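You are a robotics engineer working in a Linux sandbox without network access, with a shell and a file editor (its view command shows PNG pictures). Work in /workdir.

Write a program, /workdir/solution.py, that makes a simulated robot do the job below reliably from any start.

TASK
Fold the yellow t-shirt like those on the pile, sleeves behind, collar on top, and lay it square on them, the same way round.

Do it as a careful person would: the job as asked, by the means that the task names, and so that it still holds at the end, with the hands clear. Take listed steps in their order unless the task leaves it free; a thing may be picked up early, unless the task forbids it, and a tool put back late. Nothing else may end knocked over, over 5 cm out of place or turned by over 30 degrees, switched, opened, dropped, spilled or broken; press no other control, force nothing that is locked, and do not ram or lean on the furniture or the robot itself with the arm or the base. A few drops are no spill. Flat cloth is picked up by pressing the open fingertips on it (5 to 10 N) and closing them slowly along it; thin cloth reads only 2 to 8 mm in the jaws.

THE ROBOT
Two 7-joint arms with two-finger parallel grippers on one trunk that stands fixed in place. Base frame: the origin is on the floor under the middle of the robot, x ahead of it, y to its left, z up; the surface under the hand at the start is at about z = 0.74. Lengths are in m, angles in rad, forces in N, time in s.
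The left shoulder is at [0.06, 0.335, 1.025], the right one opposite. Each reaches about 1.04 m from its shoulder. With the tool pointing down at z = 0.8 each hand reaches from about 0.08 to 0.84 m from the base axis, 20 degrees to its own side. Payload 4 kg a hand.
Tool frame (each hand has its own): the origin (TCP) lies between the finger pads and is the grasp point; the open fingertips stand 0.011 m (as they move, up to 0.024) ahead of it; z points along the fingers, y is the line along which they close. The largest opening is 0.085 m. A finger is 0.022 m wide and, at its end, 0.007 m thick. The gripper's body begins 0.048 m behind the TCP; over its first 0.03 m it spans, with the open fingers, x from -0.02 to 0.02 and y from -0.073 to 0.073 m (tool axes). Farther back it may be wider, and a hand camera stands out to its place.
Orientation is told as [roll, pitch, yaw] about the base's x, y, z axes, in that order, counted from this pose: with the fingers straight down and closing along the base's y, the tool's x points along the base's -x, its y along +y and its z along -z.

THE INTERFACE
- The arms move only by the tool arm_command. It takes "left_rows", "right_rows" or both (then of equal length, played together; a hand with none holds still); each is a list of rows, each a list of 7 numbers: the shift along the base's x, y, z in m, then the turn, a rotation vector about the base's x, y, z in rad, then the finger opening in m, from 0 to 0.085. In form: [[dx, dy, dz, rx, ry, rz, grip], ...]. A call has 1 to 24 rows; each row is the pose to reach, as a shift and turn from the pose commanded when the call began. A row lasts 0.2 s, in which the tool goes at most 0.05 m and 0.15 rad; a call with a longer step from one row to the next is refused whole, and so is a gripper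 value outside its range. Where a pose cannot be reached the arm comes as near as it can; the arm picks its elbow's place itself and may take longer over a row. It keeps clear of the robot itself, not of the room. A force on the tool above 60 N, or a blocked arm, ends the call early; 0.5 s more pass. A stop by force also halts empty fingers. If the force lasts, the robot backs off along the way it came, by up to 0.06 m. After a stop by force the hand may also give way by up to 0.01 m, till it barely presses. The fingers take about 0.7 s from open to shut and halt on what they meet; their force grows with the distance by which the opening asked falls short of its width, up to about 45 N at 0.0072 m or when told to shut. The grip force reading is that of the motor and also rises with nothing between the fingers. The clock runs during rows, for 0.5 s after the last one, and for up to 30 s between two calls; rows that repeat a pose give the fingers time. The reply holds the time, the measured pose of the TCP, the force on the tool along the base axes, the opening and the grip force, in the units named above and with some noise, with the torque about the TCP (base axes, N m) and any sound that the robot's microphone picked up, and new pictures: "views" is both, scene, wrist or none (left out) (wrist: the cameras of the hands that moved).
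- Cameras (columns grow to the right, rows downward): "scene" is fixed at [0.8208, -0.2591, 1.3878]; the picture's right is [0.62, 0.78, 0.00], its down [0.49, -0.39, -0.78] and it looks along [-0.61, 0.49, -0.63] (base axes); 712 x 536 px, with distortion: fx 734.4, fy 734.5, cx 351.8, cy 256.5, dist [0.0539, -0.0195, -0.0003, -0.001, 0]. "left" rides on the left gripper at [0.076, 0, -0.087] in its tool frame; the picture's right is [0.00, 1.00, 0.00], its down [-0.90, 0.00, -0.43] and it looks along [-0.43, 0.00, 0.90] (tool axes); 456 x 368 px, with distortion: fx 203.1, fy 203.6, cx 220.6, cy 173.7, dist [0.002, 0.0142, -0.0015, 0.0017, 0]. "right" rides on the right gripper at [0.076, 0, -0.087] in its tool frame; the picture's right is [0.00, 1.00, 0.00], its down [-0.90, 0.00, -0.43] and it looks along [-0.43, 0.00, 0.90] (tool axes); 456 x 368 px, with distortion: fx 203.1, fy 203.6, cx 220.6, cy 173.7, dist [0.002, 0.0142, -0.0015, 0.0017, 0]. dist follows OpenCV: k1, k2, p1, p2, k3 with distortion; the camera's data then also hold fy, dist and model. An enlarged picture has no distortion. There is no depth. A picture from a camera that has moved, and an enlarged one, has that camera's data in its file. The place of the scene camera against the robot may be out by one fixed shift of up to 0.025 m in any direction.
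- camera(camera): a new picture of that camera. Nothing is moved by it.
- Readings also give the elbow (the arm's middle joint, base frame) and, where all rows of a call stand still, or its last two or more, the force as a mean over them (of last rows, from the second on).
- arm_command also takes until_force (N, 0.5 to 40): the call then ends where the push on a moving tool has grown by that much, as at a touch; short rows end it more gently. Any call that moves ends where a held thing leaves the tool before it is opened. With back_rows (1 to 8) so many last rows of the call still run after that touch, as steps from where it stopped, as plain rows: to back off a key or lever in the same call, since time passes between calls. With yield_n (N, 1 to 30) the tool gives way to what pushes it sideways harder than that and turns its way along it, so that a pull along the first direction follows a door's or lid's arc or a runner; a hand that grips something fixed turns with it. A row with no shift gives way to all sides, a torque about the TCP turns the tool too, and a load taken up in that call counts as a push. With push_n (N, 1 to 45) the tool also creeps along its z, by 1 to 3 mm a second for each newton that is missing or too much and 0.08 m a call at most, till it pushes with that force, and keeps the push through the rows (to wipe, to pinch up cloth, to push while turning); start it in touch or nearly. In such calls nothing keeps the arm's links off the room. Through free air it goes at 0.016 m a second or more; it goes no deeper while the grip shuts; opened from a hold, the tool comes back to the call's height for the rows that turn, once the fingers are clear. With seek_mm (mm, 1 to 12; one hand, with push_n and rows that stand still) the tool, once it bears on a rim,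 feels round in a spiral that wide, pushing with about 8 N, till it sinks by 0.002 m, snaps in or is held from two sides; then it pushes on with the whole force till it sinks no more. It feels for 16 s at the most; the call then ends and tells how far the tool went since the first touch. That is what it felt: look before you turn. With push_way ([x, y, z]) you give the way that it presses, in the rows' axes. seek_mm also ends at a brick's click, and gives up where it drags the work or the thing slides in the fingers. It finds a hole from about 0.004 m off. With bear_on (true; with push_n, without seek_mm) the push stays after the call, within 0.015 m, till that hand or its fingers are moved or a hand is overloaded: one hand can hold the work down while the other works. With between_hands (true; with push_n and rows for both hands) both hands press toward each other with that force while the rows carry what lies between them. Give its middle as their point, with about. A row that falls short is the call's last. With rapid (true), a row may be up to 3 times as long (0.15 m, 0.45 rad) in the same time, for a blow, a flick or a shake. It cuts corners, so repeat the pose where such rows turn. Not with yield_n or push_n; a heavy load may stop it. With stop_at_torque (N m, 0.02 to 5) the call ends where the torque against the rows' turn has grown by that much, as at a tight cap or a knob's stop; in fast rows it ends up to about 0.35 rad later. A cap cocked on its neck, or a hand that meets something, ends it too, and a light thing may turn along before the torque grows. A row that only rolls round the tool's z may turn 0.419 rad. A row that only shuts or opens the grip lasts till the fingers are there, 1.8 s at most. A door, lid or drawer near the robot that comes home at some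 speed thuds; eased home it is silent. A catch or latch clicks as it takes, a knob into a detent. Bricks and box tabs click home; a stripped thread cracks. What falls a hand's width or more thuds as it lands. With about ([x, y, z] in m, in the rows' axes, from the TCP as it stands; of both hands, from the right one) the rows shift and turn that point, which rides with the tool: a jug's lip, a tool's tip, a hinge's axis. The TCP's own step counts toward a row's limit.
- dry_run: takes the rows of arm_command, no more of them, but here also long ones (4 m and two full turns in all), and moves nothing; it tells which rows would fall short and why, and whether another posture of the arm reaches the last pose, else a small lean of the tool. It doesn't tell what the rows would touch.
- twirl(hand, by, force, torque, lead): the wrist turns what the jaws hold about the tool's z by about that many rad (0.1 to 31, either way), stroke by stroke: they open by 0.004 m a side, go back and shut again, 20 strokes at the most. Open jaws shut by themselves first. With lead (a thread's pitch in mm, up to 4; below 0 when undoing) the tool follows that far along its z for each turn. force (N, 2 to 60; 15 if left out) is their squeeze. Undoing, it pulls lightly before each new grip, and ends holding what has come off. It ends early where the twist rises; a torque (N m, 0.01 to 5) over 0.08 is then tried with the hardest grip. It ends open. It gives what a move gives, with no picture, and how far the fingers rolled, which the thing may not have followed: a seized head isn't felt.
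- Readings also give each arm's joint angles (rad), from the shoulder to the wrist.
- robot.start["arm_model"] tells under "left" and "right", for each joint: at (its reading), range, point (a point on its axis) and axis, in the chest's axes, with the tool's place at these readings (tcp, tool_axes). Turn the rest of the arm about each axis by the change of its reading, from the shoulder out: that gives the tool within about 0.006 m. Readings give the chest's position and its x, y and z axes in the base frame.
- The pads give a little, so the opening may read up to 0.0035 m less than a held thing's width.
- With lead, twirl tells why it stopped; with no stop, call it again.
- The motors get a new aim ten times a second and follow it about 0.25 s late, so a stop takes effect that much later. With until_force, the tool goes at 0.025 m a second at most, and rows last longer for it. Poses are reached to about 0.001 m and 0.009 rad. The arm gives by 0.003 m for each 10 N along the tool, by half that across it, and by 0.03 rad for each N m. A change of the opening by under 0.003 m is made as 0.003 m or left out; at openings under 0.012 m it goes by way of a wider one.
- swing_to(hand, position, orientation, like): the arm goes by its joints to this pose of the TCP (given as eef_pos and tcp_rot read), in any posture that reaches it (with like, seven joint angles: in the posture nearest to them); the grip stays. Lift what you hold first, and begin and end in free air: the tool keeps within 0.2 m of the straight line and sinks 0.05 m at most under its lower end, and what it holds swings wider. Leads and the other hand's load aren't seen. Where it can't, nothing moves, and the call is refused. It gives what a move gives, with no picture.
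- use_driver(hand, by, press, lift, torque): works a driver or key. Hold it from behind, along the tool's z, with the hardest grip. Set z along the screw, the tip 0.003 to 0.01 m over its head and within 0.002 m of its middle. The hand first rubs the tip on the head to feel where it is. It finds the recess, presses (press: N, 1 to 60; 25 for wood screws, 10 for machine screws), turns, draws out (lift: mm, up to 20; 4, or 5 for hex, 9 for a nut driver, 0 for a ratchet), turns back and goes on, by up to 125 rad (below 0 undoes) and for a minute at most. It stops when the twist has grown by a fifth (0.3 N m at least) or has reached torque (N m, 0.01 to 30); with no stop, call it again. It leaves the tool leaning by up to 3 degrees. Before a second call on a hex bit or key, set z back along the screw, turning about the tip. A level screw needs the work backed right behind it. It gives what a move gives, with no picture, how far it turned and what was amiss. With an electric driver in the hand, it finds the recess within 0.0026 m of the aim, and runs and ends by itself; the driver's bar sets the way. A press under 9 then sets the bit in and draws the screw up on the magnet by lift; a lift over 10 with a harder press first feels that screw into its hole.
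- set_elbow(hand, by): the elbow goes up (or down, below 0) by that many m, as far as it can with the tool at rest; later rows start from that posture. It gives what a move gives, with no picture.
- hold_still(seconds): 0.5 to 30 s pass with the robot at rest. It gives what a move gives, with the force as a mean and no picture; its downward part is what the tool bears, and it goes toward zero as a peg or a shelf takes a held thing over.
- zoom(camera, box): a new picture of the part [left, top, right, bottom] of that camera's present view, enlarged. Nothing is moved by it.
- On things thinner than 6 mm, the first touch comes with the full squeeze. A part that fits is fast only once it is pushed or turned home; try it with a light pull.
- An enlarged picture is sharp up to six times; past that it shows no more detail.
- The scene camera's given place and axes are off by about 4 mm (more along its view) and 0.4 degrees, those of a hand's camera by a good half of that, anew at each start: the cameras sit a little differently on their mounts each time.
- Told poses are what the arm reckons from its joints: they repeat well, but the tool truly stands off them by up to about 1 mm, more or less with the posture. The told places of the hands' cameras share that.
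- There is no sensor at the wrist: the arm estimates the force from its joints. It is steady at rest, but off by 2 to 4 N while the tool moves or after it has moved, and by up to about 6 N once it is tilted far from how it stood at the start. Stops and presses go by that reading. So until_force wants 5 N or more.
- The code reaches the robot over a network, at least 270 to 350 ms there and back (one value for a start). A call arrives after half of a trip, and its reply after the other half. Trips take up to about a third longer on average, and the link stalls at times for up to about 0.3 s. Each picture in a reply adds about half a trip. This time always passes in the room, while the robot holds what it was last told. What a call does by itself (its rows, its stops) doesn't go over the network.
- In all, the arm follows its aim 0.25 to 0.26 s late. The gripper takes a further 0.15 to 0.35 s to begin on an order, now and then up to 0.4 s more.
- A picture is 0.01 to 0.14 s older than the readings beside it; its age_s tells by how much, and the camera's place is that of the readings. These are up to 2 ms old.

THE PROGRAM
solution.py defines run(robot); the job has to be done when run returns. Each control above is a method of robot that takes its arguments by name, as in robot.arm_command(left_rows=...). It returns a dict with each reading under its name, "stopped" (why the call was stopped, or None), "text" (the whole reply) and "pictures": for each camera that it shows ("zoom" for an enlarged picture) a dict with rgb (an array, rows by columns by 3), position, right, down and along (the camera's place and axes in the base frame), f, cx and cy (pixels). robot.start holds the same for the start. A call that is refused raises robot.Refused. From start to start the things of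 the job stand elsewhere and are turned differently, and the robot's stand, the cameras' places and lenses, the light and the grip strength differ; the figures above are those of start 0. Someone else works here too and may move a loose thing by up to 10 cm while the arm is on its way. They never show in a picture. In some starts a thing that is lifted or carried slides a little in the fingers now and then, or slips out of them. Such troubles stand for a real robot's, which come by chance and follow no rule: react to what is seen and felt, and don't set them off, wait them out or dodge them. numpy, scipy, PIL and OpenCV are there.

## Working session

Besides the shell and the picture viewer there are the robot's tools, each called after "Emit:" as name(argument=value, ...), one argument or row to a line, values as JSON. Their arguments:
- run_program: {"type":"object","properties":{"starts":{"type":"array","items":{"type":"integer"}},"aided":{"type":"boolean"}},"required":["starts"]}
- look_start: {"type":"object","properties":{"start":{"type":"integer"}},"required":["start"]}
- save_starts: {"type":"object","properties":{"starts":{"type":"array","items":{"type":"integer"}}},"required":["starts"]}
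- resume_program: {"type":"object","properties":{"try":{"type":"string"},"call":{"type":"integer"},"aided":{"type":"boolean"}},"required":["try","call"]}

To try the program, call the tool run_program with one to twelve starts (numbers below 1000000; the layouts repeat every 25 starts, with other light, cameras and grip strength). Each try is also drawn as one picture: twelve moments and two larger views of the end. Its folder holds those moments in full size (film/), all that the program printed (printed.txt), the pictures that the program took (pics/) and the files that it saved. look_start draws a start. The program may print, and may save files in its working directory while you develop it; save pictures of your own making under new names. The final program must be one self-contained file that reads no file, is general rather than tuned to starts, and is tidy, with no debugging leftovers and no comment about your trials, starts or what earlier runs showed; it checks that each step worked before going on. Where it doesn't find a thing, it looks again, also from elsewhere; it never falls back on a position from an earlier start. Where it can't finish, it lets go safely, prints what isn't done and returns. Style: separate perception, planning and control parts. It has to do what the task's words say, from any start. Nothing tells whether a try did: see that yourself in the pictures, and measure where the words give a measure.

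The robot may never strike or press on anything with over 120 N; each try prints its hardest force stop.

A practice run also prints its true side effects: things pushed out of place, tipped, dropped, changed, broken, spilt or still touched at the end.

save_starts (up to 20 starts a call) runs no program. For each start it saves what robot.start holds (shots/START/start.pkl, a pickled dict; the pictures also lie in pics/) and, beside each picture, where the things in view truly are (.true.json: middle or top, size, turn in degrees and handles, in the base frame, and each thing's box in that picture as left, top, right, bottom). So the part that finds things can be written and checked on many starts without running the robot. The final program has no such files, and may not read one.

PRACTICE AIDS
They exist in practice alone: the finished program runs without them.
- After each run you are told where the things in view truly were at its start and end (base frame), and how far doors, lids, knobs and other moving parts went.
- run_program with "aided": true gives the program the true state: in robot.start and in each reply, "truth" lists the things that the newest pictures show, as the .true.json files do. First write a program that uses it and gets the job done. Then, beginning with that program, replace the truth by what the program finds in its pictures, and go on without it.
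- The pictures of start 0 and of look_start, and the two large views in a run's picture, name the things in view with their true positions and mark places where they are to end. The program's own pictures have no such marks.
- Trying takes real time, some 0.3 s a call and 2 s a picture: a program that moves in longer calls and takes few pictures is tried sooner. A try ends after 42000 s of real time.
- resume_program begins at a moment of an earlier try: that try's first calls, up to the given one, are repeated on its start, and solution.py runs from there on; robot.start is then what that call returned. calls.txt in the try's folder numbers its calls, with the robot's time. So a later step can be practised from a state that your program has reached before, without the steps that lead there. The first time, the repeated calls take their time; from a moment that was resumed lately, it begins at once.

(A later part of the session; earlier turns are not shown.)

```bash
cd /workdir; ls; wc -l src/* dev/*; cat src/a_base.py src/b_see.py
```

```text
ca.py
cg.py
ct.py
cv.py
dev
hf.py
hm.py
hv.py
lg.py
m.py
mk.sh
mock.py
old
ov.py
pics
pr.py
pv.py
runs
rv.py
sf.py
sh.py
shots
sl.py
solution.py
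src
st.py
start0
sv.py
th.py
tmp
tools_montage.py
tt.py
util.py
    69 src/a_base.py
   252 src/b_see.py
   300 src/c_plan.py
   209 src/d_arms.py
   422 src/e_job.py
    60 dev/base.py
    15 dev/cam.py
   169 dev/core.py
    42 dev/dry.py
    49 dev/dry2.py
    24 dev/dry3.py
    12 dev/dry4.py
    11 dev/e1.py
    46 dev/e2.py
   116 dev/e3.py
    60 dev/e4.py
   216 dev/e5.py
    90 dev/e6.py
   240 dev/e7.py
   253 dev/e8.py
     1 dev/ids.py
   202 dev/job.py
    14 dev/lab.py
    22 dev/reach.py
    48 dev/rec.py
    20 dev/var.py
    27 dev/x1.py
  2989 total
"""Fold a crumpled t-shirt and lay it on the pile of folded ones."""
from collections import namedtuple
from contextlib import suppress
from itertools import product

import cv2
import numpy as np
from scipy.spatial.transform import Rotation

HANDS = ('left', 'right')
SIDE = {'left': 1, 'right': -1}
OTHER = {'left': 'right', 'right': 'left'}
SHOULDER = {hand: np.array([0.06, 0.335 * SIDE[hand], 1.025]) for hand in HANDS}
TABLE_Z, TABLE_DEPTH = 0.74, 0.70
SHIRT_LENGTH, HEM_WIDTH, COLLAR_WIDTH = 0.485, 0.345, 0.11
TIME_LIMIT = 800
def note(*a): pass


# ======================================================================== geometry

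def unit(v):
    v = np.asarray(v, float)
    return v / max(np.linalg.norm(v), 1e-9)


def distance(a, b):
    return float(np.linalg.norm(np.asarray(a, float) - b))


def at(xy, z):
    return np.array([xy[0], xy[1], z], float)


def across(v):
    """The vector a quarter turn to the left of v."""
    return np.array([-v[1], v[0]])


def corners(frame, length, width):
    return np.array([frame.point(a * length / 2, b * width / 2) for a, b in ((1, 1), (-1, 1), (-1, -1), (1, -1))])


def heading(v):
    return float(np.degrees(np.arctan2(v[1], v[0])))


def direction(degrees):
    return np.array([np.cos(np.radians(degrees)), np.sin(np.radians(degrees))])


def wrap(degrees):
    return (degrees + 180) % 360 - 180


class Frame:
    """A frame on the table: u runs along the axis, v to its left."""

    def __init__(self, origin, axis):
        self.origin, self.axis = np.asarray(origin, float), unit(axis)
        self.left = across(self.axis)
        self.heading = heading(self.axis)

    def point(self, u, v):
        return self.origin + u * self.axis + v * self.left

    def local(self, points):
        return (np.asarray(points) - self.origin) @ np.array([self.axis, self.left]).T


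# ======================================================================== perception

CELL = 0.002
CORNER = np.array([1.20, 0.90])
SHAPE = (550, 1050)
GRID = CORNER - np.moveaxis(np.indices(SHAPE), 0, -1) * CELL

Table = namedtuple('Table', 'front left')
Box = namedtuple('Box', 'frame length width fill')
Edge = namedtuple('Edge', 'left right inward flaw')
Shirt = namedtuple('Shirt', 'frame length width outline')
Collar = namedtuple('Collar', 'clarity point')


def project(picture, points):
    """Pixel columns and rows of base-frame points, and whether the gripper may hide them."""
    d = np.asarray(points, float) - picture['position']
    depth = np.maximum(d @ picture['along'], 1e-3)
    x, y = d @ picture['right'] / depth, d @ picture['down'] / depth
    hidden = y > 0.10 + 0.5 * np.maximum(abs(x) - 0.6, 0)
    if 'dist' in picture:
        k1, k2, p1, p2, k3 = picture['dist']
        r2 = np.minimum(x * x + y * y, 3.0)
        g = 1 + r2 * (k1 + r2 * (k2 + r2 * k3))
        x, y = (x * g + 2 * p1 * x * y + p2 * (r2 + 2 * x * x),
                y * g + p1 * (r2 + 2 * y * y) + 2 * p2 * x * y)
    return picture['cx'] + picture['f'] * x, picture['cy'] + picture.get('fy', picture['f']) * y, hidden


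def top_view(picture, z, grid=GRID):
    """A hand camera's picture laid onto the plane at height z, and where it surely shows that plane."""
    u, v, hidden = project(picture, np.dstack([grid, np.full(grid.shape[:2], z)]))
    rgb = cv2.remap(picture['rgb'], u.astype('f4'), v.astype('f4'), cv2.INTER_LINEAR).astype('f4')
    rows, columns = picture['rgb'].shape[:2]
    inside = (u > 1) & (u < columns - 2) & (v > 1) & (v < rows - 2)
    return rgb * inside[..., None], inside & ~hidden


def is_yellow(rgb):
    return np.minimum(rgb[..., 0], rgb[..., 1]) - rgb[..., 2] > np.minimum(0.25 * (rgb.max(-1) + 25), 42)


def is_blue(rgb):
    return rgb[..., 2] > 1.25 * rgb[..., 0] + 10


def cloth_mask(pictures, z):
    """The cells at height z that are yellow in every picture that shows them."""
    yes, no = np.zeros(SHAPE, bool), np.zeros(SHAPE, bool)
    for picture in pictures:
        rgb, seen = top_view(picture, z)
        yellow = is_yellow(rgb)
        yes |= yellow
        no |= seen & ~yellow
    return cv2.morphologyEx((yes & ~no).astype('u1'), cv2.MORPH_OPEN, np.ones((3, 3)))


def area(outline):
    return cv2.contourArea(outline.astype('f4'))


def centre(outline):
    m = cv2.moments(outline.astype('f4'))
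    return np.array([m['m10'], m['m01']]) / m['m00']


def outlines(mask, least=0.012):
    """The outlines of the larger patches, as points on the table in anticlockwise order."""
    found = [CORNER - c[:, 0, ::-1] * CELL for c in cv2.findContours(mask, cv2.RETR_EXTERNAL, cv2.CHAIN_APPROX_NONE)[0]]
    found = [c for c in found if area(c) > least]
    return [c if cv2.contourArea(c.astype('f4'), True) > 0 else c[::-1] for c in found]


def cut_off(outline, pictures, z):
    """The points of an outline that lie at the rim of what some pictures show."""
    points = np.column_stack([outline, np.full(len(outline), z)])
    shown = np.zeros(len(outline), bool)
    for picture in pictures:
        pixels = np.array(project(picture, points)[:2]).T
        shown |= ((pixels > 4) & (pixels < np.array(picture['rgb'].shape[1::-1]) - 5)).all(1)
    return outline[~shown]


def find_table(pictures):
    """The front and left edges of the bluish top that surrounds the cloth."""
    top = np.zeros(SHAPE, 'u1')
    for picture in pictures:
        rgb, seen = top_view(picture, TABLE_Z)
        rgb = cv2.blur(rgb, (5, 5)) + 1
        cloth = is_yellow(rgb)
        gap = cv2.distanceTransform((~cloth).astype('u1'), cv2.DIST_L2, 3) * CELL
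        around = seen & (gap > 0.02) & (gap < 0.05)
        if not around.any():
            continue
        blueness = np.log(rgb[..., 2] ** 2 / (rgb[..., 0] * rgb[..., 1]))
        top |= cloth | (blueness > np.median(blueness[around]) - 0.3) & (rgb[..., 2] > 0.55 * np.median(rgb[around][:, 2]))
    found = outlines(cv2.morphologyEx(top, cv2.MORPH_OPEN, np.ones((15, 15))), 0.3)
    if not found:
        return None
    x, y = max(found, key=area).T
    return Table(float(np.percentile(x, 10)), float(np.percentile(y, 95)))


def fit_box(outline, axis):
    """The rectangle that most of an outline follows, with its u axis the one nearest to axis."""
    best = None
    for angle in heading(axis) + np.arange(-45, 45, 1.0):
        local = Frame((0, 0), direction(angle)).local(outline)
        low, high = np.percentile(local, [9, 91], axis=0)
        gaps = np.minimum(abs(local - low), abs(local - high)).min(1)
        cost = np.minimum(gaps, 0.012).mean()
        if best is None or cost < best[0]:
            best = cost, angle, low, high
    _, angle, low, high = best
    frame = Frame(Frame((0, 0), direction(angle)).point(*(low + high) / 2), direction(angle))
    length, width = high - low
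    return Box(frame, length, width, area(outline) / np.prod(np.ptp(frame.local(outline), axis=0)))


def long_axis(outline):
    m = cv2.moments(outline.astype('f4'))
    return direction(np.degrees(np.arctan2(2 * m['mu11'], m['mu20'] - m['mu02'])) / 2)


def tip(outline, way, inset):
    """A point just inside the outline where it reaches farthest in a direction."""
    reach = outline @ way
    near = outline[reach > reach.max() - 0.005]
    side = np.median(near @ across(way))
    return way * (reach.max() - inset) + across(way) * side


def find_hem(outline):
    """The edge most like a hem: straight, as wide, with square corners, and rather on the far side."""
    best = None
    count = len(outline)
    for angle in range(-180, 180, 4):
        out = direction(angle)
        first, last = (int(np.argmax(outline @ (out + side * 0.6 * across(out)))) for side in (-1, 1))
        right, left = outline[first], outline[last]
        width = distance(left, right)
        if not 0.22 < width < 0.41:
            continue
        frame = Frame((left + right) / 2, -across(left - right))
        local = frame.local(outline)
        along = local[np.arange(first, first + (last - first) % count + 1) % count]
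        sides = [local[(start + step * np.arange(15, 45)) % count] for start, step in ((first, -1), (last, 1))]
        flaw = (2 * abs(along[:, 0]).mean() + np.mean([abs(abs(side[:, 1]) - width / 2).mean() for side in sides])
                + 0.25 * max(abs(width - HEM_WIDTH) - 0.02, 0) + 0.006 * (abs(angle) > 48))
        if flaw < (best.flaw if best else 0.05):
            best = Edge(left, right, -frame.axis, flaw)
    return best


def measure_shirt(outline, axis):
    """A shirt that lies out lengthwise; its frame runs from between the collar's tips to the middle of the hem."""
    frame = Frame(centre(outline), axis)
    for _ in range(2):
        u, v = frame.local(outline).T
        first = np.argmin(u)
        second = np.argmin(u + (abs(abs(v - v[first]) - COLLAR_WIDTH) > 0.03))
        neck = (outline[first] + outline[second]) / 2
        end = np.median(u[u > u.max() - 0.03])
        sides = v[abs(u - end + 0.05) < 0.03]
        hem = frame.point(end, (sides.max() + sides.min()) / 2)
        frame = Frame(neck, hem - neck)
    return Shirt(frame, distance(hem, neck), np.ptp(sides), outline)


def recentred(shirt, half):
    """With its left side folded, a shirt's middle line meets the hem half the folded width from that side."""
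    if not 2 * half + 0.035 < shirt.width < HEM_WIDTH - 0.035:
        return shirt
    hem = shirt.frame.point(shirt.length, shirt.width / 2 - half)
    return shirt._replace(frame=Frame(shirt.frame.origin, hem - shirt.frame.origin))


def flanks(shirt, side):
    """How far one side stands off the middle line, at even steps from the shoulder to the hem."""
    u, v = shirt.frame.local(shirt.outline).T
    return np.array([(side * v)[abs(u - at_u) < 0.02].max(initial=0) for at_u in np.linspace(0.07, shirt.length - 0.03, 10)])


def lies_flat(shirt):
    """Whether a shirt shows its full length and width, with both sleeves out."""
    sides = np.array([flanks(shirt, side) for side in (1, -1)])
    return (abs(shirt.length - SHIRT_LENGTH) < 0.03 and abs(sides[:, 5:] - HEM_WIDTH / 2).max() < 0.022
            and sides[:, :4].max(1).min() > HEM_WIDTH / 2 + 0.018 and area(shirt.outline) > 0.9 * SHIRT_LENGTH * HEM_WIDTH)


def overhang(outline, box):
    """How far an outline sticks out of a box."""
    return float((abs(box.frame.local(outline)) - (box.length / 2, box.width / 2)).max())


def far_edge(box):
    return Frame(box.frame.point(box.length / 2, 0), box.frame.axis)


def fault_of(outline, box, collar, model):
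    """What keeps a folded shirt from being like a model; None if nothing does."""
    note('packet', *box[1:], overhang(outline, box), collar.clarity, box.frame.local(collar.point))
    if max(abs(box.length - model.length), abs(box.width - model.width)) > 0.035:
        return 'it is not of the size of the pile'
    if box.fill < 0.8 or overhang(outline, box) > 0.025:
        return 'it is not square'
    if collar.clarity < 0.9 or abs(box.frame.local(collar.point)[1]) > 0.04:
        return 'its collar does not show in the middle'
    return None


def has_moved(picture, outline, point):
    """Whether a close picture shows table inside an outline, or cloth well outside it, around a point."""
    grid = np.asarray(point) + (np.moveaxis(np.indices((35, 35)), 0, -1) - 17) * 0.004
    rgb, seen = top_view(picture, TABLE_Z + 0.01, grid)
    contour = outline.astype('f4')
    depth = np.reshape([cv2.pointPolygonTest(contour, xy, True) for xy in grid.reshape(-1, 2).tolist()], seen.shape)
    wrong = seen & ((depth > 0.012) & is_blue(rgb) | (depth < -0.025) & is_yellow(rgb))
    note('moved', int(wrong.sum()), int(seen.sum()))
    return wrong.sum() > 12


def find_collar(picture, z, edge):
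    """How clearly the deep neckline of a shirt's front shows at an edge whose frame points outward, and its lowest point."""
    grid = edge.origin + (np.moveaxis(np.indices((150, 260)), 0, -1) - 130) * 0.001 @ np.array([edge.axis, edge.left])
    rgb, _ = top_view(picture, z, grid)
    cloth = cv2.erode(is_yellow(rgb).astype('u1'), np.ones((11, 11))) > 0
    best = Collar(0.0, edge.origin)
    if cloth.mean() < 0.3:
        return best
    shade = np.log(rgb[..., 0] + rgb[..., 1] + 1)
    seams = cv2.GaussianBlur(shade, (0, 0), 4.0) - cv2.GaussianBlur(shade, (0, 0), 1.2)
    seams = np.clip(seams / (np.percentile(abs(seams[cloth]), 60) + 1e-6), -3, 3) * cloth
    s = np.linspace(-1, 1, 60)
    for half, power, skew in product((40, 45, 50, 55), (1.8, 2.2, 2.6), (-8, -4, 0, 4, 8)):
        curve = np.rint([25 + 40 * abs(s) ** power, 75 + half * s + skew * s * s]).astype(int).T
        pieces = np.array([seams[row:row + 60, column:column + 111] for row, column in curve]).reshape(6, 10, 60, 111).mean(1)
        clarity = np.sort(pieces, axis=0)[:4].mean(0)
        row, column = np.unravel_index(np.argmax(clarity), clarity.shape)
        if clarity[row, column] > best.clarity:
            best = Collar(float(clarity[row, column]), grid[25 + row, 75 + column])
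    return best


def zoom_box(picture, points):
    """The part of a picture, in its own proportions, that shows some points."""
    pixels = np.array(project(picture, points)[:2]).T
    size = np.array(picture['rgb'].shape[1::-1])
    half = size * np.clip((np.ptp(pixels, axis=0) / size).max(), 0.2, 1.0) / 2
    middle = np.clip((pixels.min(0) + pixels.max(0)) / 2, half, size - half)
    return [int(x) for x in (*middle - half, *middle + half)]
```

```bash
cd /workdir; cat src/c_plan.py src/d_arms.py
```

```text
# ======================================================================== planning
# A pose is [x, y, z, turn, lean x, lean y, opening], with angles in degrees. The fingers point down,
# leaning by so much toward x and y. The camera is on the side of the heading turn, and the fingers
# close across that heading.

UPPER_ARM, FOREARM, HAND = 0.421, 0.314, 0.31
FINGERTIP = 0.02
REACH = 0.975

Site = namedtuple('Site', 'y near hem')
Plan = namedtuple('Plan', 'grips path spots')


def swing_rotation(lean):
    return Rotation.from_rotvec(at(-across(lean), 0), degrees=True)


def tool_axes(pose):
    return (swing_rotation(pose[4:6]) * Rotation.from_euler('z', pose[3], degrees=True)).as_matrix() @ np.diag([1.0, -1.0, -1.0])


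def pointing(lean):
    angle = np.radians(np.linalg.norm(lean))
    return at(unit(lean) * np.sin(angle), -np.cos(angle))


def fingertips(pose):
    return pose[:3] + FINGERTIP * pointing(pose[4:6])


def tilt_of(pose):
    """How far the fingers lean toward the camera's side."""
    return float(pose[4:6] @ direction(pose[3]))


def bearing(hand, point):
    return heading(np.asarray(point[:2]) - SHOULDER[hand][:2])


def unwrapped(hand, point, turn, most=180):
    towards = bearing(hand, point)
    return towards + np.clip(wrap(turn - towards), -most, most)


def strain(hand, tips, lean):
    """Above 0 where the arm would be too stretched, too folded or its wrist too bent."""
    z = pointing(lean)
    wrist = tips - (HAND + FINGERTIP) * z - SHOULDER[hand]
    d = np.linalg.norm(wrist)
    if not 0.27 < d < 0.70:
        return max(d - 0.70, 0.27 - d) * 10
    a = (UPPER_ARM ** 2 - FOREARM ** 2 + d * d) / (2 * d)
    elbow = wrist / d * a + unit([0, 0, 1] - wrist * wrist[2] / d ** 2) * np.sqrt(UPPER_ARM ** 2 - a * a)
    return max(np.degrees(np.arccos(np.clip(unit(wrist - elbow) @ z, -1, 1))) / 108 - 1, 0)


def reaching(hand, tips, turn, wished, opening):
    """The pose that has the fingertips at a point; the hand leans on from the lean wished as far as its reach needs."""
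    out = direction(bearing(hand, tips))
    leans = (wished + extra * out for extra in sorted(range(-40, 91, 2), key=abs))
    lean = min((lean for lean in leans if np.linalg.norm(lean) < 90), key=lambda lean: strain(hand, tips, lean))
    return np.array([*tips - FINGERTIP * pointing(lean), unwrapped(hand, tips, turn, 135), *lean, opening])


def holding(hand, xy, z, turn, tilt=0, opening=0.0):
    return reaching(hand, at(xy, z), turn, tilt * direction(turn), opening)


def moved(hand, pose, shift, opening=None):
    return reaching(hand, fingertips(pose) + shift, pose[3], pose[4:6], pose[6] if opening is None else opening)


def level_angles(hand, tips, turn, tilt):
    """The turn and tilt nearest to those wished in which both fingertips reach a point at one height."""
    turn, towards = unwrapped(hand, tips, turn, 130), bearing(hand, tips)
    options = [(t, k) for t in np.linspace(turn, towards, 13) for k in tilt + np.arange(-60, 61, 3) if -21 <= k <= 58]
    return min(options, key=lambda o: 1000 * strain(hand, tips, o[1] * direction(o[0])) + abs(o[0] - turn) + abs(o[1] - tilt))


def pinching(hand, xy, z, turn, tilt=0, opening=0.04):
    """The pose in which the open fingertips press on cloth that lies on a surface at height z."""
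    turn, tilt = level_angles(hand, at(xy, z), turn, tilt)
    ahead = 0.024 - 0.93 * (0.0572 - np.sqrt(0.0572 ** 2 - (max(opening, 0.01) / 2 - 0.005) ** 2))
    sin, cos = np.sin(np.radians(tilt)), np.cos(np.radians(tilt))
    back = ahead * sin - 0.011 * cos * np.clip(tilt / 15, -1, 1)
    return np.array([*np.asarray(xy) - direction(turn) * back, z + 0.001 + ahead * cos + 0.011 * abs(sin),
                     turn, *tilt * direction(turn), opening])


def viewing(hand, xy, z=1.22, tilt=12, turn=0):
    return holding(hand, xy, z, turn, tilt, 0.085)


def shifted(pose, shift, opening=None):
    return np.array([*pose[:3] + shift, *pose[3:6], pose[6] if opening is None else opening])


def raised(hand, pose, rise):
    return moved(hand, pose, [0, 0, rise])


def abreast(middle, half, z, tilt=0):
    """Poses for both hands, side by side about a point."""
    points = {hand: np.add(middle, [0, SIDE[hand] * half]) for hand in HANDS}
    return {hand: holding(hand, xy, z, 0.6 * bearing(hand, xy), tilt) for hand, xy in points.items()}


def work_site(table, pile):
    """Where the shirt is folded: its middle line between the pile and the table's end, and its near and far limits."""
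    y = np.clip(0, max(pile.origin[1] + 0.39, table.left - 0.5), table.left - 0.28)
    return Site(y, max(table.front, 0.235) + 0.07, np.clip(0.83, table.front + 0.505, table.front + TABLE_DEPTH - 0.06))


def end_grip(hand, outline, way):
    """The pinch on the end of a heap that reaches farthest in a direction."""
    return pinching(hand, tip(outline, way, 0.005), TABLE_Z, heading(way), -12, 0.045)


def end_ways(outline, slant):
    """The directions in which the hands look for two opposite ends of a heap, at a slant to its length."""
    way = direction(heading(long_axis(outline)) + slant)
    return {hand: way * (side if way[1] > 0 else -side) for hand, side in SIDE.items()}


def outer_grip(outline):
    """The hand and the pinch for the point in reach that sticks out of a heap most."""
    middle = centre(outline)
    options = [(hand, point) for point in outline[::10] for hand in HANDS]
    hand, point = max(options, key=lambda o: distance(o[1], middle) - 0.05 * abs(bearing(*o)) / 90
                      - 3 * max(distance(at(o[1], TABLE_Z), SHOULDER[o[0]]) - 0.85, 0))
    return hand, pinching(hand, point + 0.005 * unit(middle - point), TABLE_Z, heading(point - middle), -12, 0.045)


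def hem_grips(hem):
    """The pinches just inside the two corners of a hem."""
    line = unit(hem.left - hem.right)
    spots = [hem.left + 0.015 * (hem.inward - line), hem.right + 0.015 * (hem.inward + line)]
    facing = np.sign(line[1])
    return {hand: pinching(hand, xy, TABLE_Z, heading(-facing * hem.inward)) for hand, xy in zip(HANDS, spots[::int(facing) or 1])}


def side_grips(shirt, same, bite):
    """The hand of one side takes the hem's corner there, and the other hand the end of the sleeve; gives points and pinches."""
    frame, side, other = shirt.frame, SIDE[same], OTHER[same]
    u, v = frame.local(shirt.outline).T
    corner = shirt.outline[np.argmax(u + side * v)] - 0.014 * frame.axis - 0.008 * side * frame.left
    sleeve = tip(shirt.outline[u < V['sleeve']], side * frame.left, 0.010)
    return {same: (corner, pinching(same, corner, TABLE_Z, bearing(same, corner), 0, bite)),
            other: (sleeve, pinching(other, sleeve, TABLE_Z, bearing(other, sleeve), 39, bite))}


def plan_side_fold(shirt, same, half):
    """Fold what stands out on one side over a line half the folded width from the middle."""
    frame, side = shirt.frame, SIDE[same]
    grips, spots = {}, {}
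    for hand, (xy, grip) in side_grips(shirt, same, 0.022).items():
        u, v = frame.local(xy)
        line = half if hand == same else half + 0.006
        if side * v > line + 0.02:
            gathered = grip[6] / 4 * abs(direction(grip[3]) @ frame.axis)
            grips[hand], spots[hand] = grip, frame.point(u, side * (2 * line + gathered) - v)
    path = []
    for share, rise in ((0.08, 0.45), (0.28, 0.9), (0.5, 1.0), (0.72, 0.85), (0.92, 0.3), (1.0, 0.0)):
        path.append({'step': 0.04})
        for hand, grip in grips.items():
            start, end = fingertips(grip), at(spots[hand], TABLE_Z + 0.022)
            tips = start + share * (end - start)
            path[-1][hand] = holding(hand, tips[:2], tips[2] + rise * max(distance(start, end) / 4, 0.02), grip[3], tilt_of(grip))
    return Plan(grips, path, spots)


def plan_turning_over(shirt, site):
    """Lift a flat shirt by its left side and lay it down toward the right, like a page."""
    grips = {hand: grip for hand, (_, grip) in side_grips(shirt, 'left', 0.045).items()}

    def both(y, z):
        return {hand: holding(hand, [fingertips(grip)[0], site.y + y], z, grip[3], tilt_of(grip)) for hand, grip in grips.items()}
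    return Plan(grips, [both(0.16, 0.85), both(0.12, 1.17), both(0.17, 1.15), both(-0.17, 0.80), both(-0.2, 0.765)], None)


def plan_half_fold(strip):
    """Take the shoulders, with the fingers closing along the strip, and carry them over to the hem."""
    frame = strip.frame
    u, v = frame.local(strip.outline).T
    shoulders = {}
    for hand, side in SIDE.items():
        off = side * min(0.082, flanks(strip, side)[0] - 0.015)
        shoulders[hand] = u[abs(v - off) < 0.004].min() + V['bite'] / 2 - 0.008, off
    grips = {hand: pinching(hand, frame.point(*shoulders[hand]), TABLE_Z, frame.heading + 90 * SIDE[hand], 0, V['bite']) for hand in HANDS}
    start = np.mean([shoulder[0] for shoulder in shoulders.values()])
    end = strip.length - start - 0.002
    stations = ((start + 0.02, 0.045), (start + 0.09, 0.12), (start + 0.17, 0.165), (end - 0.143, 0.155), (end - 0.048, 0.065), (end, V['sweep'][0]))
    path = [{hand: holding(hand, frame.point(along, shoulders[hand][1] - 0.003 * SIDE[hand]), TABLE_Z + rise, grip[3], tilt_of(grip))
             for hand, grip in grips.items()} for along, rise in stations]
    return Plan(grips, path, None)


def plan_laying(outline, packet, pile, top):
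    """Lift the folded shirt by its far corners, set its fold on the pile's near edge and lay the rest down away from it."""
    source, target = packet.frame, pile.frame
    u, v = source.local(outline).T
    turns = {'left': np.clip(bearing('left', target.point(0.095, 0.08)) - target.heading, -70, -35), 'right': 50}
    tilts = {'left': 48, 'right': 33}
    bite, places, grips = V['carry'], {}, {}
    for hand, side in SIDE.items():
        far = u[abs(side * v - packet.width / 2 + 0.025) < 0.008].max(initial=0) - 0.001
        flank = (side * v)[abs(u - far + 0.035) < 0.012].max(initial=0) - 0.001
        inset = 0.011 + abs(across(direction(turns[hand]))) * (bite / 2 - 0.015 + V['deep'])
        places[hand] = np.array([far - inset[0], side * (flank - inset[1])])
        grips[hand] = pinching(hand, source.point(*places[hand]), TABLE_Z, source.heading + turns[hand], tilts[hand], bite)
    start = np.mean([place[0] for place in places.values()])
    hang = start + packet.length / 2
    near = -pile.length / 2 - 0.008
    end = near + hang

    def point(frame, hand, along):
        return frame.point(along + places[hand][0] - start, places[hand][1] - SIDE[hand] * V['slack'] - 0.004)

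    def both(frame, along, z, step=0.047):
        return {'step': step, **{hand: holding(hand, point(frame, hand, along), z, grip[3] - source.heading + frame.heading, tilt_of(grip))
                                 for hand, grip in grips.items()}}
    path = [both(source, start - 0.015, TABLE_Z + 0.05), both(source, start - 0.08, TABLE_Z + 0.15), both(source, start - 0.17, top + hang + 0.05),
            both(target, near + 0.003, top + hang + 0.04, 0.035), both(target, near, top + hang + 0.005, 0.035),
            both(target, end - hang / 2, top + hang * 0.58, 0.035), both(target, end - 0.02, top + 0.045, 0.035), both(target, end, top + 0.02, 0.035)]
    return Plan(grips, path, {hand: point(target, hand, end) for hand in HANDS})


def patting(hands, xy, z):
    """The hand and the pose that lay the fingers flattest over a point."""
    for tilt, turn, hand in product((75, 69, 63, 57, 51, 45, 36, 27), (0, -25, 25, -50, 50), hands):
        way = direction(bearing(hand, xy) + turn)
        tips = at(xy + 0.035 * way, z + 0.011)
        wrist = tips - (HAND + FINGERTIP) * pointing(tilt * way)
        if distance(wrist + [0, 0, 0.08], SHOULDER[hand]) > 0.32 and not any(strain(hand, tips + [0, 0, rise], tilt * way) for rise in (0, 0.08)):
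            return hand, np.array([*tips - FINGERTIP * pointing(tilt * way), heading(way), *tilt * way, 0.04])
    return None, None


def push_poses(contact, normal, shift):
    """Waypoints in which the right hand's open fingers, side by side and leaning clear, push a side of the pile; or None."""
    ahead = abs(wrap(heading(normal) - bearing('right', contact + shift / 2))) < 90
    turn = unwrapped('right', contact, heading(normal if ahead else -normal))
    tilts = sorted(range(6, 49, 3), key=lambda tilt: abs(tilt - 21)) if ahead else range(-6, 37, 3)
    start, end = contact - 0.045 * normal, contact + shift - 0.011 * normal
    ways = []
    for xy, rise, step in ((start, 0.05, 0.047), (start, 0.006, 0.025), (contact - 0.02 * normal, 0.006, 0.047),
                           (end, 0.006, 0.02), (end - 0.03 * normal, 0.01, 0.047)):
        tilt = next((tilt for tilt in tilts if not strain('right', at(xy, TABLE_Z + 0.015), tilt * direction(turn))), None)
        if tilt is None:
            return None
        lean = tilt * direction(turn)
        tips = at(xy, TABLE_Z + rise + 0.011 * abs(np.sin(np.radians(tilt))))
        ways.append({'right': np.array([*tips - 0.011 * pointing(lean), turn, *lean, 0.085]), 'step': step})
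    return ways


def next_push(pile, target):
    """The waypoints of the next push that brings the pile toward a target, and the pile after it; or None."""
    frame = pile.frame
    error = target - frame.origin
    sides = [(sign * normal, size / 2 + 0.005) for normal, size in ((frame.axis, pile.length), (frame.left, pile.width)) for sign in (1, -1)]
    for normal, half in sorted(sides, key=lambda side: -side[0] @ error):
        way = direction(heading(normal) + np.clip(wrap(heading(error) - heading(normal)), -20, 20))
        shift = way * min(error @ way, error @ normal / (way @ normal))
        ways = error @ normal > 0.01 and push_poses(frame.origin - way * half / (way @ normal), normal, shift)
        if ways:
            return ways, pile._replace(frame=Frame(frame.origin + shift, frame.axis))
    return None


def can_push(pile, target, table, keep_off):
    """Whether two pushes slide the pile there, on the table and clear of some points."""
    for _ in range(2):
        push = distance(pile.frame.origin, target) > 0.015 and next_push(pile, target)
        if push:
            pile = push[1]
            if (corners(pile.frame, pile.length, pile.width)[:, 0].min() < table.front - 0.01
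                    or abs(pile.frame.local(keep_off)).max(1).min() < 0.15):
                return False
    return distance(pile.frame.origin, target) <= 0.015


def in_reach(frame, slack=0.0):
    """Whether the left hand reaches all along the left side of a pile, and passes in front of the right arm there."""
    stretch = max(distance(at(frame.point(u, 0.08), z), SHOULDER['left']) for u, z in ((0.095, 0.79), (-0.11, 1.0)))
    nearest = 0.24 + 0.0065 * frame.heading + 0.6 * max(-0.5 - frame.origin[1], 0)
    return stretch < REACH + slack and frame.origin[0] > nearest - slack and abs(frame.heading) < 55


def place_in_reach(pile, table, keep_off):
    """The nearest place in reach of both hands to which the pile can be pushed, and from which it can be pushed back."""
    frame = pile.frame
    shifts = np.mgrid[-0.3:0.151:0.01, 0:0.451:0.01].reshape(2, -1).T.round(3)
    for shift in sorted(shifts, key=lambda s: np.hypot(1.2 * s[0], s[1]) + 0.4 * min(abs(s @ frame.axis), abs(s @ frame.left))):
        place = pile._replace(frame=Frame(frame.origin + shift, frame.axis))
        if (in_reach(place.frame) and can_push(pile, place.frame.origin, table, keep_off)
                and can_push(place, frame.origin, table, [[0, 0]])):
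            return place.frame.origin
    return None


# ======================================================================== control

class Spoiled(Exception):
    """A step went wrong, and the shirt has to be spread out anew."""


class Stuck(Exception):
    """The job cannot be finished."""


class Arms:
    """Moves of the two arms, told as poses and waypoints."""

    TOLD = np.diag([-1.0, 1.0, -1.0])

    def __init__(self, robot):
        self.robot = robot
        self.state = robot.start
        self.opening = {hand: 0.085 for hand in HANDS}
        self.farthest = np.inf

    def axes(self, hand):
        return Rotation.from_euler('xyz', self.state[hand + '_tcp_rot']).as_matrix() @ self.TOLD

    def pose(self, hand):
        position, axes = self.state[hand + '_eef_pos'], self.axes(hand)
        lean = unit(axes[:2, 2]) * np.degrees(np.arccos(np.clip(-axes[2, 2], -1, 1)))
        turn = heading(swing_rotation(lean).inv().apply(axes[:, 0]))
        return np.array([*position, unwrapped(hand, position, turn), *lean, self.opening[hand]])

    def shut(self):
        return [hand for hand in HANDS if self.opening[hand] < 0.005]

    def holds(self, hand):
        return self.state[hand + '_opening'] > 0.0012

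    def push_up(self, hand):
        return self.state[hand + '_wrist_force'][2]

    def photo(self, hand):
        return self.robot.camera(camera=hand)['pictures'][hand]

    def close_up(self, hand, picture, points):
        return self.robot.zoom(camera=hand, box=zoom_box(picture, points))['pictures']['zoom']

    def swing(self, hand, pose):
        """Go to a pose by the joints, into a posture with the elbow up and the wrist unwound; by rows if that is refused."""
        angles = Rotation.from_matrix(tool_axes(pose) @ self.TOLD).as_euler('xyz')
        like = [-SIDE[hand] * float(np.radians(bearing(hand, pose))), 0.4, 0.0, 1.5, 0.0, 1.0, 0.0]
        try:
            self.state = self.robot.swing_to(hand=hand, position=pose[:3].tolist(), orientation=angles.tolist(), like=like)
        except self.robot.Refused:
            note('refused')
            self.move({hand: pose})

    def unwind(self, hand):
        """Bring an empty hand's arm back into its plain posture if it has wound itself up."""
        joints = self.state[hand + '_joint angles']
        if abs(joints[2]) < 1.7 and abs(joints[4]) < 1.5:
            return
        note('unwind', hand, joints)
        here, other = self.pose(hand), self.pose(OTHER[hand])
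        xy = [0.47, SIDE[hand] * max(min(SIDE[hand] * here[1], 0.45), SIDE[hand] * other[1] + 0.28)]
        self.move({hand: holding(hand, xy, 0.95, bearing(hand, xy), 30, here[6])})
        self.swing(hand, holding(hand, xy, 0.98, bearing(hand, xy), 15))

    def go(self, poses):
        """Take empty hands to poses in free air."""
        for hand in poses:
            self.unwind(hand)
        self.move(poses)

    def track(self, ways):
        """Poses row by row through waypoints, which name hands and may set 'rows' or 'step'; kept off the wall."""
        now = {hand: self.pose(hand) for hand in HANDS if any(hand in way for way in ways)}
        track = []
        for way in ways:
            goal = {hand: way.get(hand, pose) for hand, pose in now.items()}
            goal = {hand: shifted(pose, [min(self.farthest - fingertips(pose)[0], 0), 0, 0]) for hand, pose in goal.items()}
            step, count = way.get('step', 0.047), way.get('rows', 1)
            for hand in now:
                turns = Rotation.from_matrix([tool_axes(pose) for pose in np.linspace(now[hand], goal[hand], 7)])
                count = max(count, distance(now[hand][:3], goal[hand][:3]) / step,
                            6 * (turns[1:] * turns[:-1].inv()).magnitude().max() / 0.14)
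            count = int(np.ceil(count))
            track += [{hand: now[hand] + (goal[hand] - now[hand]) * k / count for hand in now} for k in range(1, count + 1)]
            now = goal
        return track

    def rows(self, hand, poses):
        origin, axes = self.pose(hand)[:3], self.axes(hand)
        return [[*(pose[:3] - origin).tolist(), *Rotation.from_matrix(tool_axes(pose) @ axes.T).as_rotvec().tolist(),
                 float(np.clip(pose[6], 0, 0.085))] for pose in poses]

    def move(self, *ways, **options):
        """Follow waypoints, going on past rows that fall short; False if the arms were stopped."""
        misses = 0
        while ways and misses < 6:
            track = self.track(ways)
            part, hands = track[:24], list(track[0])
            rows = {hand + '_rows': self.rows(hand, [row[hand] for row in part]) for hand in hands}
            self.state = self.robot.arm_command(**rows, **options)
            gaps = [max(distance(self.pose(hand)[:3], row[hand][:3]) for hand in hands) for row in part]
            arrived = gaps[-1] < 0.015 and not self.state['stopped']
            last = len(part) - 1 if arrived else int(np.argmin(gaps))
            self.opening.update({hand: part[last][hand][6] for hand in hands})
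            if self.state['stopped']:
                return False
            misses += not arrived
            ways = track[last + 1:] if arrived or len(track) == 1 else track[min(last + 1 + misses, len(track) - 1):]
        return True

    def carry(self, *ways, **options):
        """Follow waypoints with pinched cloth, and make sure that it is still held."""
        if not self.move(*ways, **options):
            raise Spoiled(f"the arms were stopped: {self.state['stopped']}")
        if not all(self.holds(hand) for hand in self.shut()):
            raise Spoiled('the cloth slipped out of the fingers')

    def deliver(self, *ways):
        """Carry cloth to where it is to be released, and make sure that the hands got there."""
        self.carry(*ways)
        if any(distance(self.pose(hand)[:3], ways[-1][hand][:3]) > 0.04 for hand in self.shut()):
            raise Spoiled('the hands did not get to their place')

    def touch(self, hand, pose, clearance, force):
        """Lower a hand toward a pose until it bears on something, and lift it again; gives how far above the pose that was."""
        above = {hand: shifted(pose, [0, 0, clearance])}
        self.move({hand: raised(hand, pose, clearance + 0.05)}, above)
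        before = self.push_up(hand)
        self.move({hand: pose}, until_force=force)
        height = self.pose(hand)[2] - pose[2] + max(self.push_up(hand) - before, 0) / 10000
        note('touch', height, self.push_up(hand) - before)
        self.move(above, {hand: raised(hand, pose, clearance + 0.05)})
        return height

    def press(self, grips, least):
        """Set the fingertips down at the grips and correct their height until each presses gently."""
        before = {hand: self.push_up(hand) for hand in grips}
        if not self.move({**{hand: shifted(pose, [0, 0, 0.02]) for hand, pose in grips.items()}, 'step': 0.035}, {**grips, 'rows': 2}):
            return False
        for _ in range(2):
            forces = {hand: self.push_up(hand) - before[hand] for hand in grips}
            note('press', {h: round(f, 1) for h, f in forces.items()})
            if all(least < force < 16 for force in forces.values()):
                break
            self.move({hand: shifted(self.pose(hand), [0, 0, np.clip((force - 9) / 2500, -0.004, 0.004) - force / 3300])
                       for hand, force in forces.items()})
        return True

    def pinch(self, grips, middle, least=2.5):
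        """Press the fingertips on the cloth and shut them; an empty hand tries again nearer to the cloth's middle."""
        for _ in range(3):
            if not self.press(grips, least):
                break
            self.move({hand: shifted(self.pose(hand), 0, 0.0) for hand in grips})
            grips = {hand: shifted(pose, at(0.008 * unit(middle - pose[:2]), 0)) for hand, pose in grips.items() if not self.holds(hand)}
            if not grips:
                return True
            note('empty', *grips)
            self.move({hand: shifted(self.pose(hand), [0, 0, 0.04]) for hand in grips},
                      {**{hand: shifted(pose, [0, 0, 0.04]) for hand, pose in grips.items()}, 'rows': 4})
        return False

    def let_go(self, hands, onward=(0, 0), rise=0.03, spread=0.0):
        """Open the fingers, draw them on a little so that the cloth drops flat, and lift them."""
        poses = {hand: self.pose(hand) for hand in hands}
        drawn = {hand: moved(hand, pose, at(onward + SIDE[hand] * spread * across(onward), rise), 0.035) for hand, pose in poses.items()}
        self.move({hand: shifted(pose, [0, 0, 0.001], 0.035) for hand, pose in poses.items()},
                  {**{hand: shifted(pose, [0, 0, 0.003], 0.035) for hand, pose in poses.items()}, 'rows': 4},
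                  {**drawn, 'step': 0.025 if rise < 0.02 else 0.047},
                  {hand: raised(hand, pose, 0.11 - rise) for hand, pose in drawn.items()})

    def smooth_open(self, spots, z, opening):
        """Set pinched cloth down on a surface at height z and open the fingers along it, which spreads the pinch."""
        now = {hand: self.pose(hand) for hand in spots}

        def low(z, opening, rows=1):
            return {**{hand: pinching(hand, xy, z, now[hand][3], tilt_of(now[hand]), opening) for hand, xy in spots.items()}, 'rows': rows}
        self.move(low(z, 0.0, 2))
        if not self.move(low(z, 0.02, 2), low(z, opening, 5), low(z, opening, 2), low(z + 0.05, opening),
                         {hand: raised(hand, low(z, opening)[hand], 0.12) for hand in spots}):
            self.let_go(spots)

    def stroke_open(self, spots, outward, z0, z1, opening):
        now = {hand: self.pose(hand) for hand in spots}

        def low(z, opening, out=0.0, **more):
            return {**{hand: pinching(hand, xy + out * outward[hand], z, now[hand][3], tilt_of(now[hand]), opening) for hand, xy in spots.items()}, **more}
        self.move(low(z0, 0.0, rows=2))
        if not self.move(low(z0, 0.02, rows=2), low(z0, opening, rows=3), low(z0, opening, rows=2), low(z1, opening), low(z1, opening, 1.0, step=0.015),
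                         {hand: raised(hand, low(z1, opening, 1.0)[hand], 0.11) for hand in spots}):
            self.let_go(spots)

    def shake(self):
        """Shake what hangs from the hands to and fro."""
        poses = {hand: self.pose(hand) for hand in self.shut()}
        self.carry(*({**{hand: shifted(pose, [dx, 0, 0]) for hand, pose in poses.items()}, 'step': 0.14}
                     for dx in (0.06, -0.06, 0.06, -0.06, 0.06, -0.06, 0, 0, 0)), rapid=True)

    def pull_taut(self, middle, z, most):
        """Draw the hands apart until the cloth between them is taut; gives the half distance at which it barely is."""
        self.move(abreast(middle, most, z, 15), until_force=5)
        left, right = (fingertips(self.pose(hand)) for hand in HANDS)
        tension = np.subtract(self.state['left_wrist_force'], self.state['right_wrist_force']) @ unit(right - left) / 2
        note('taut', distance(left, right) / 2, tension)
        return distance(left, right) / 2 - max(tension - 1.5, 0) / 600
```

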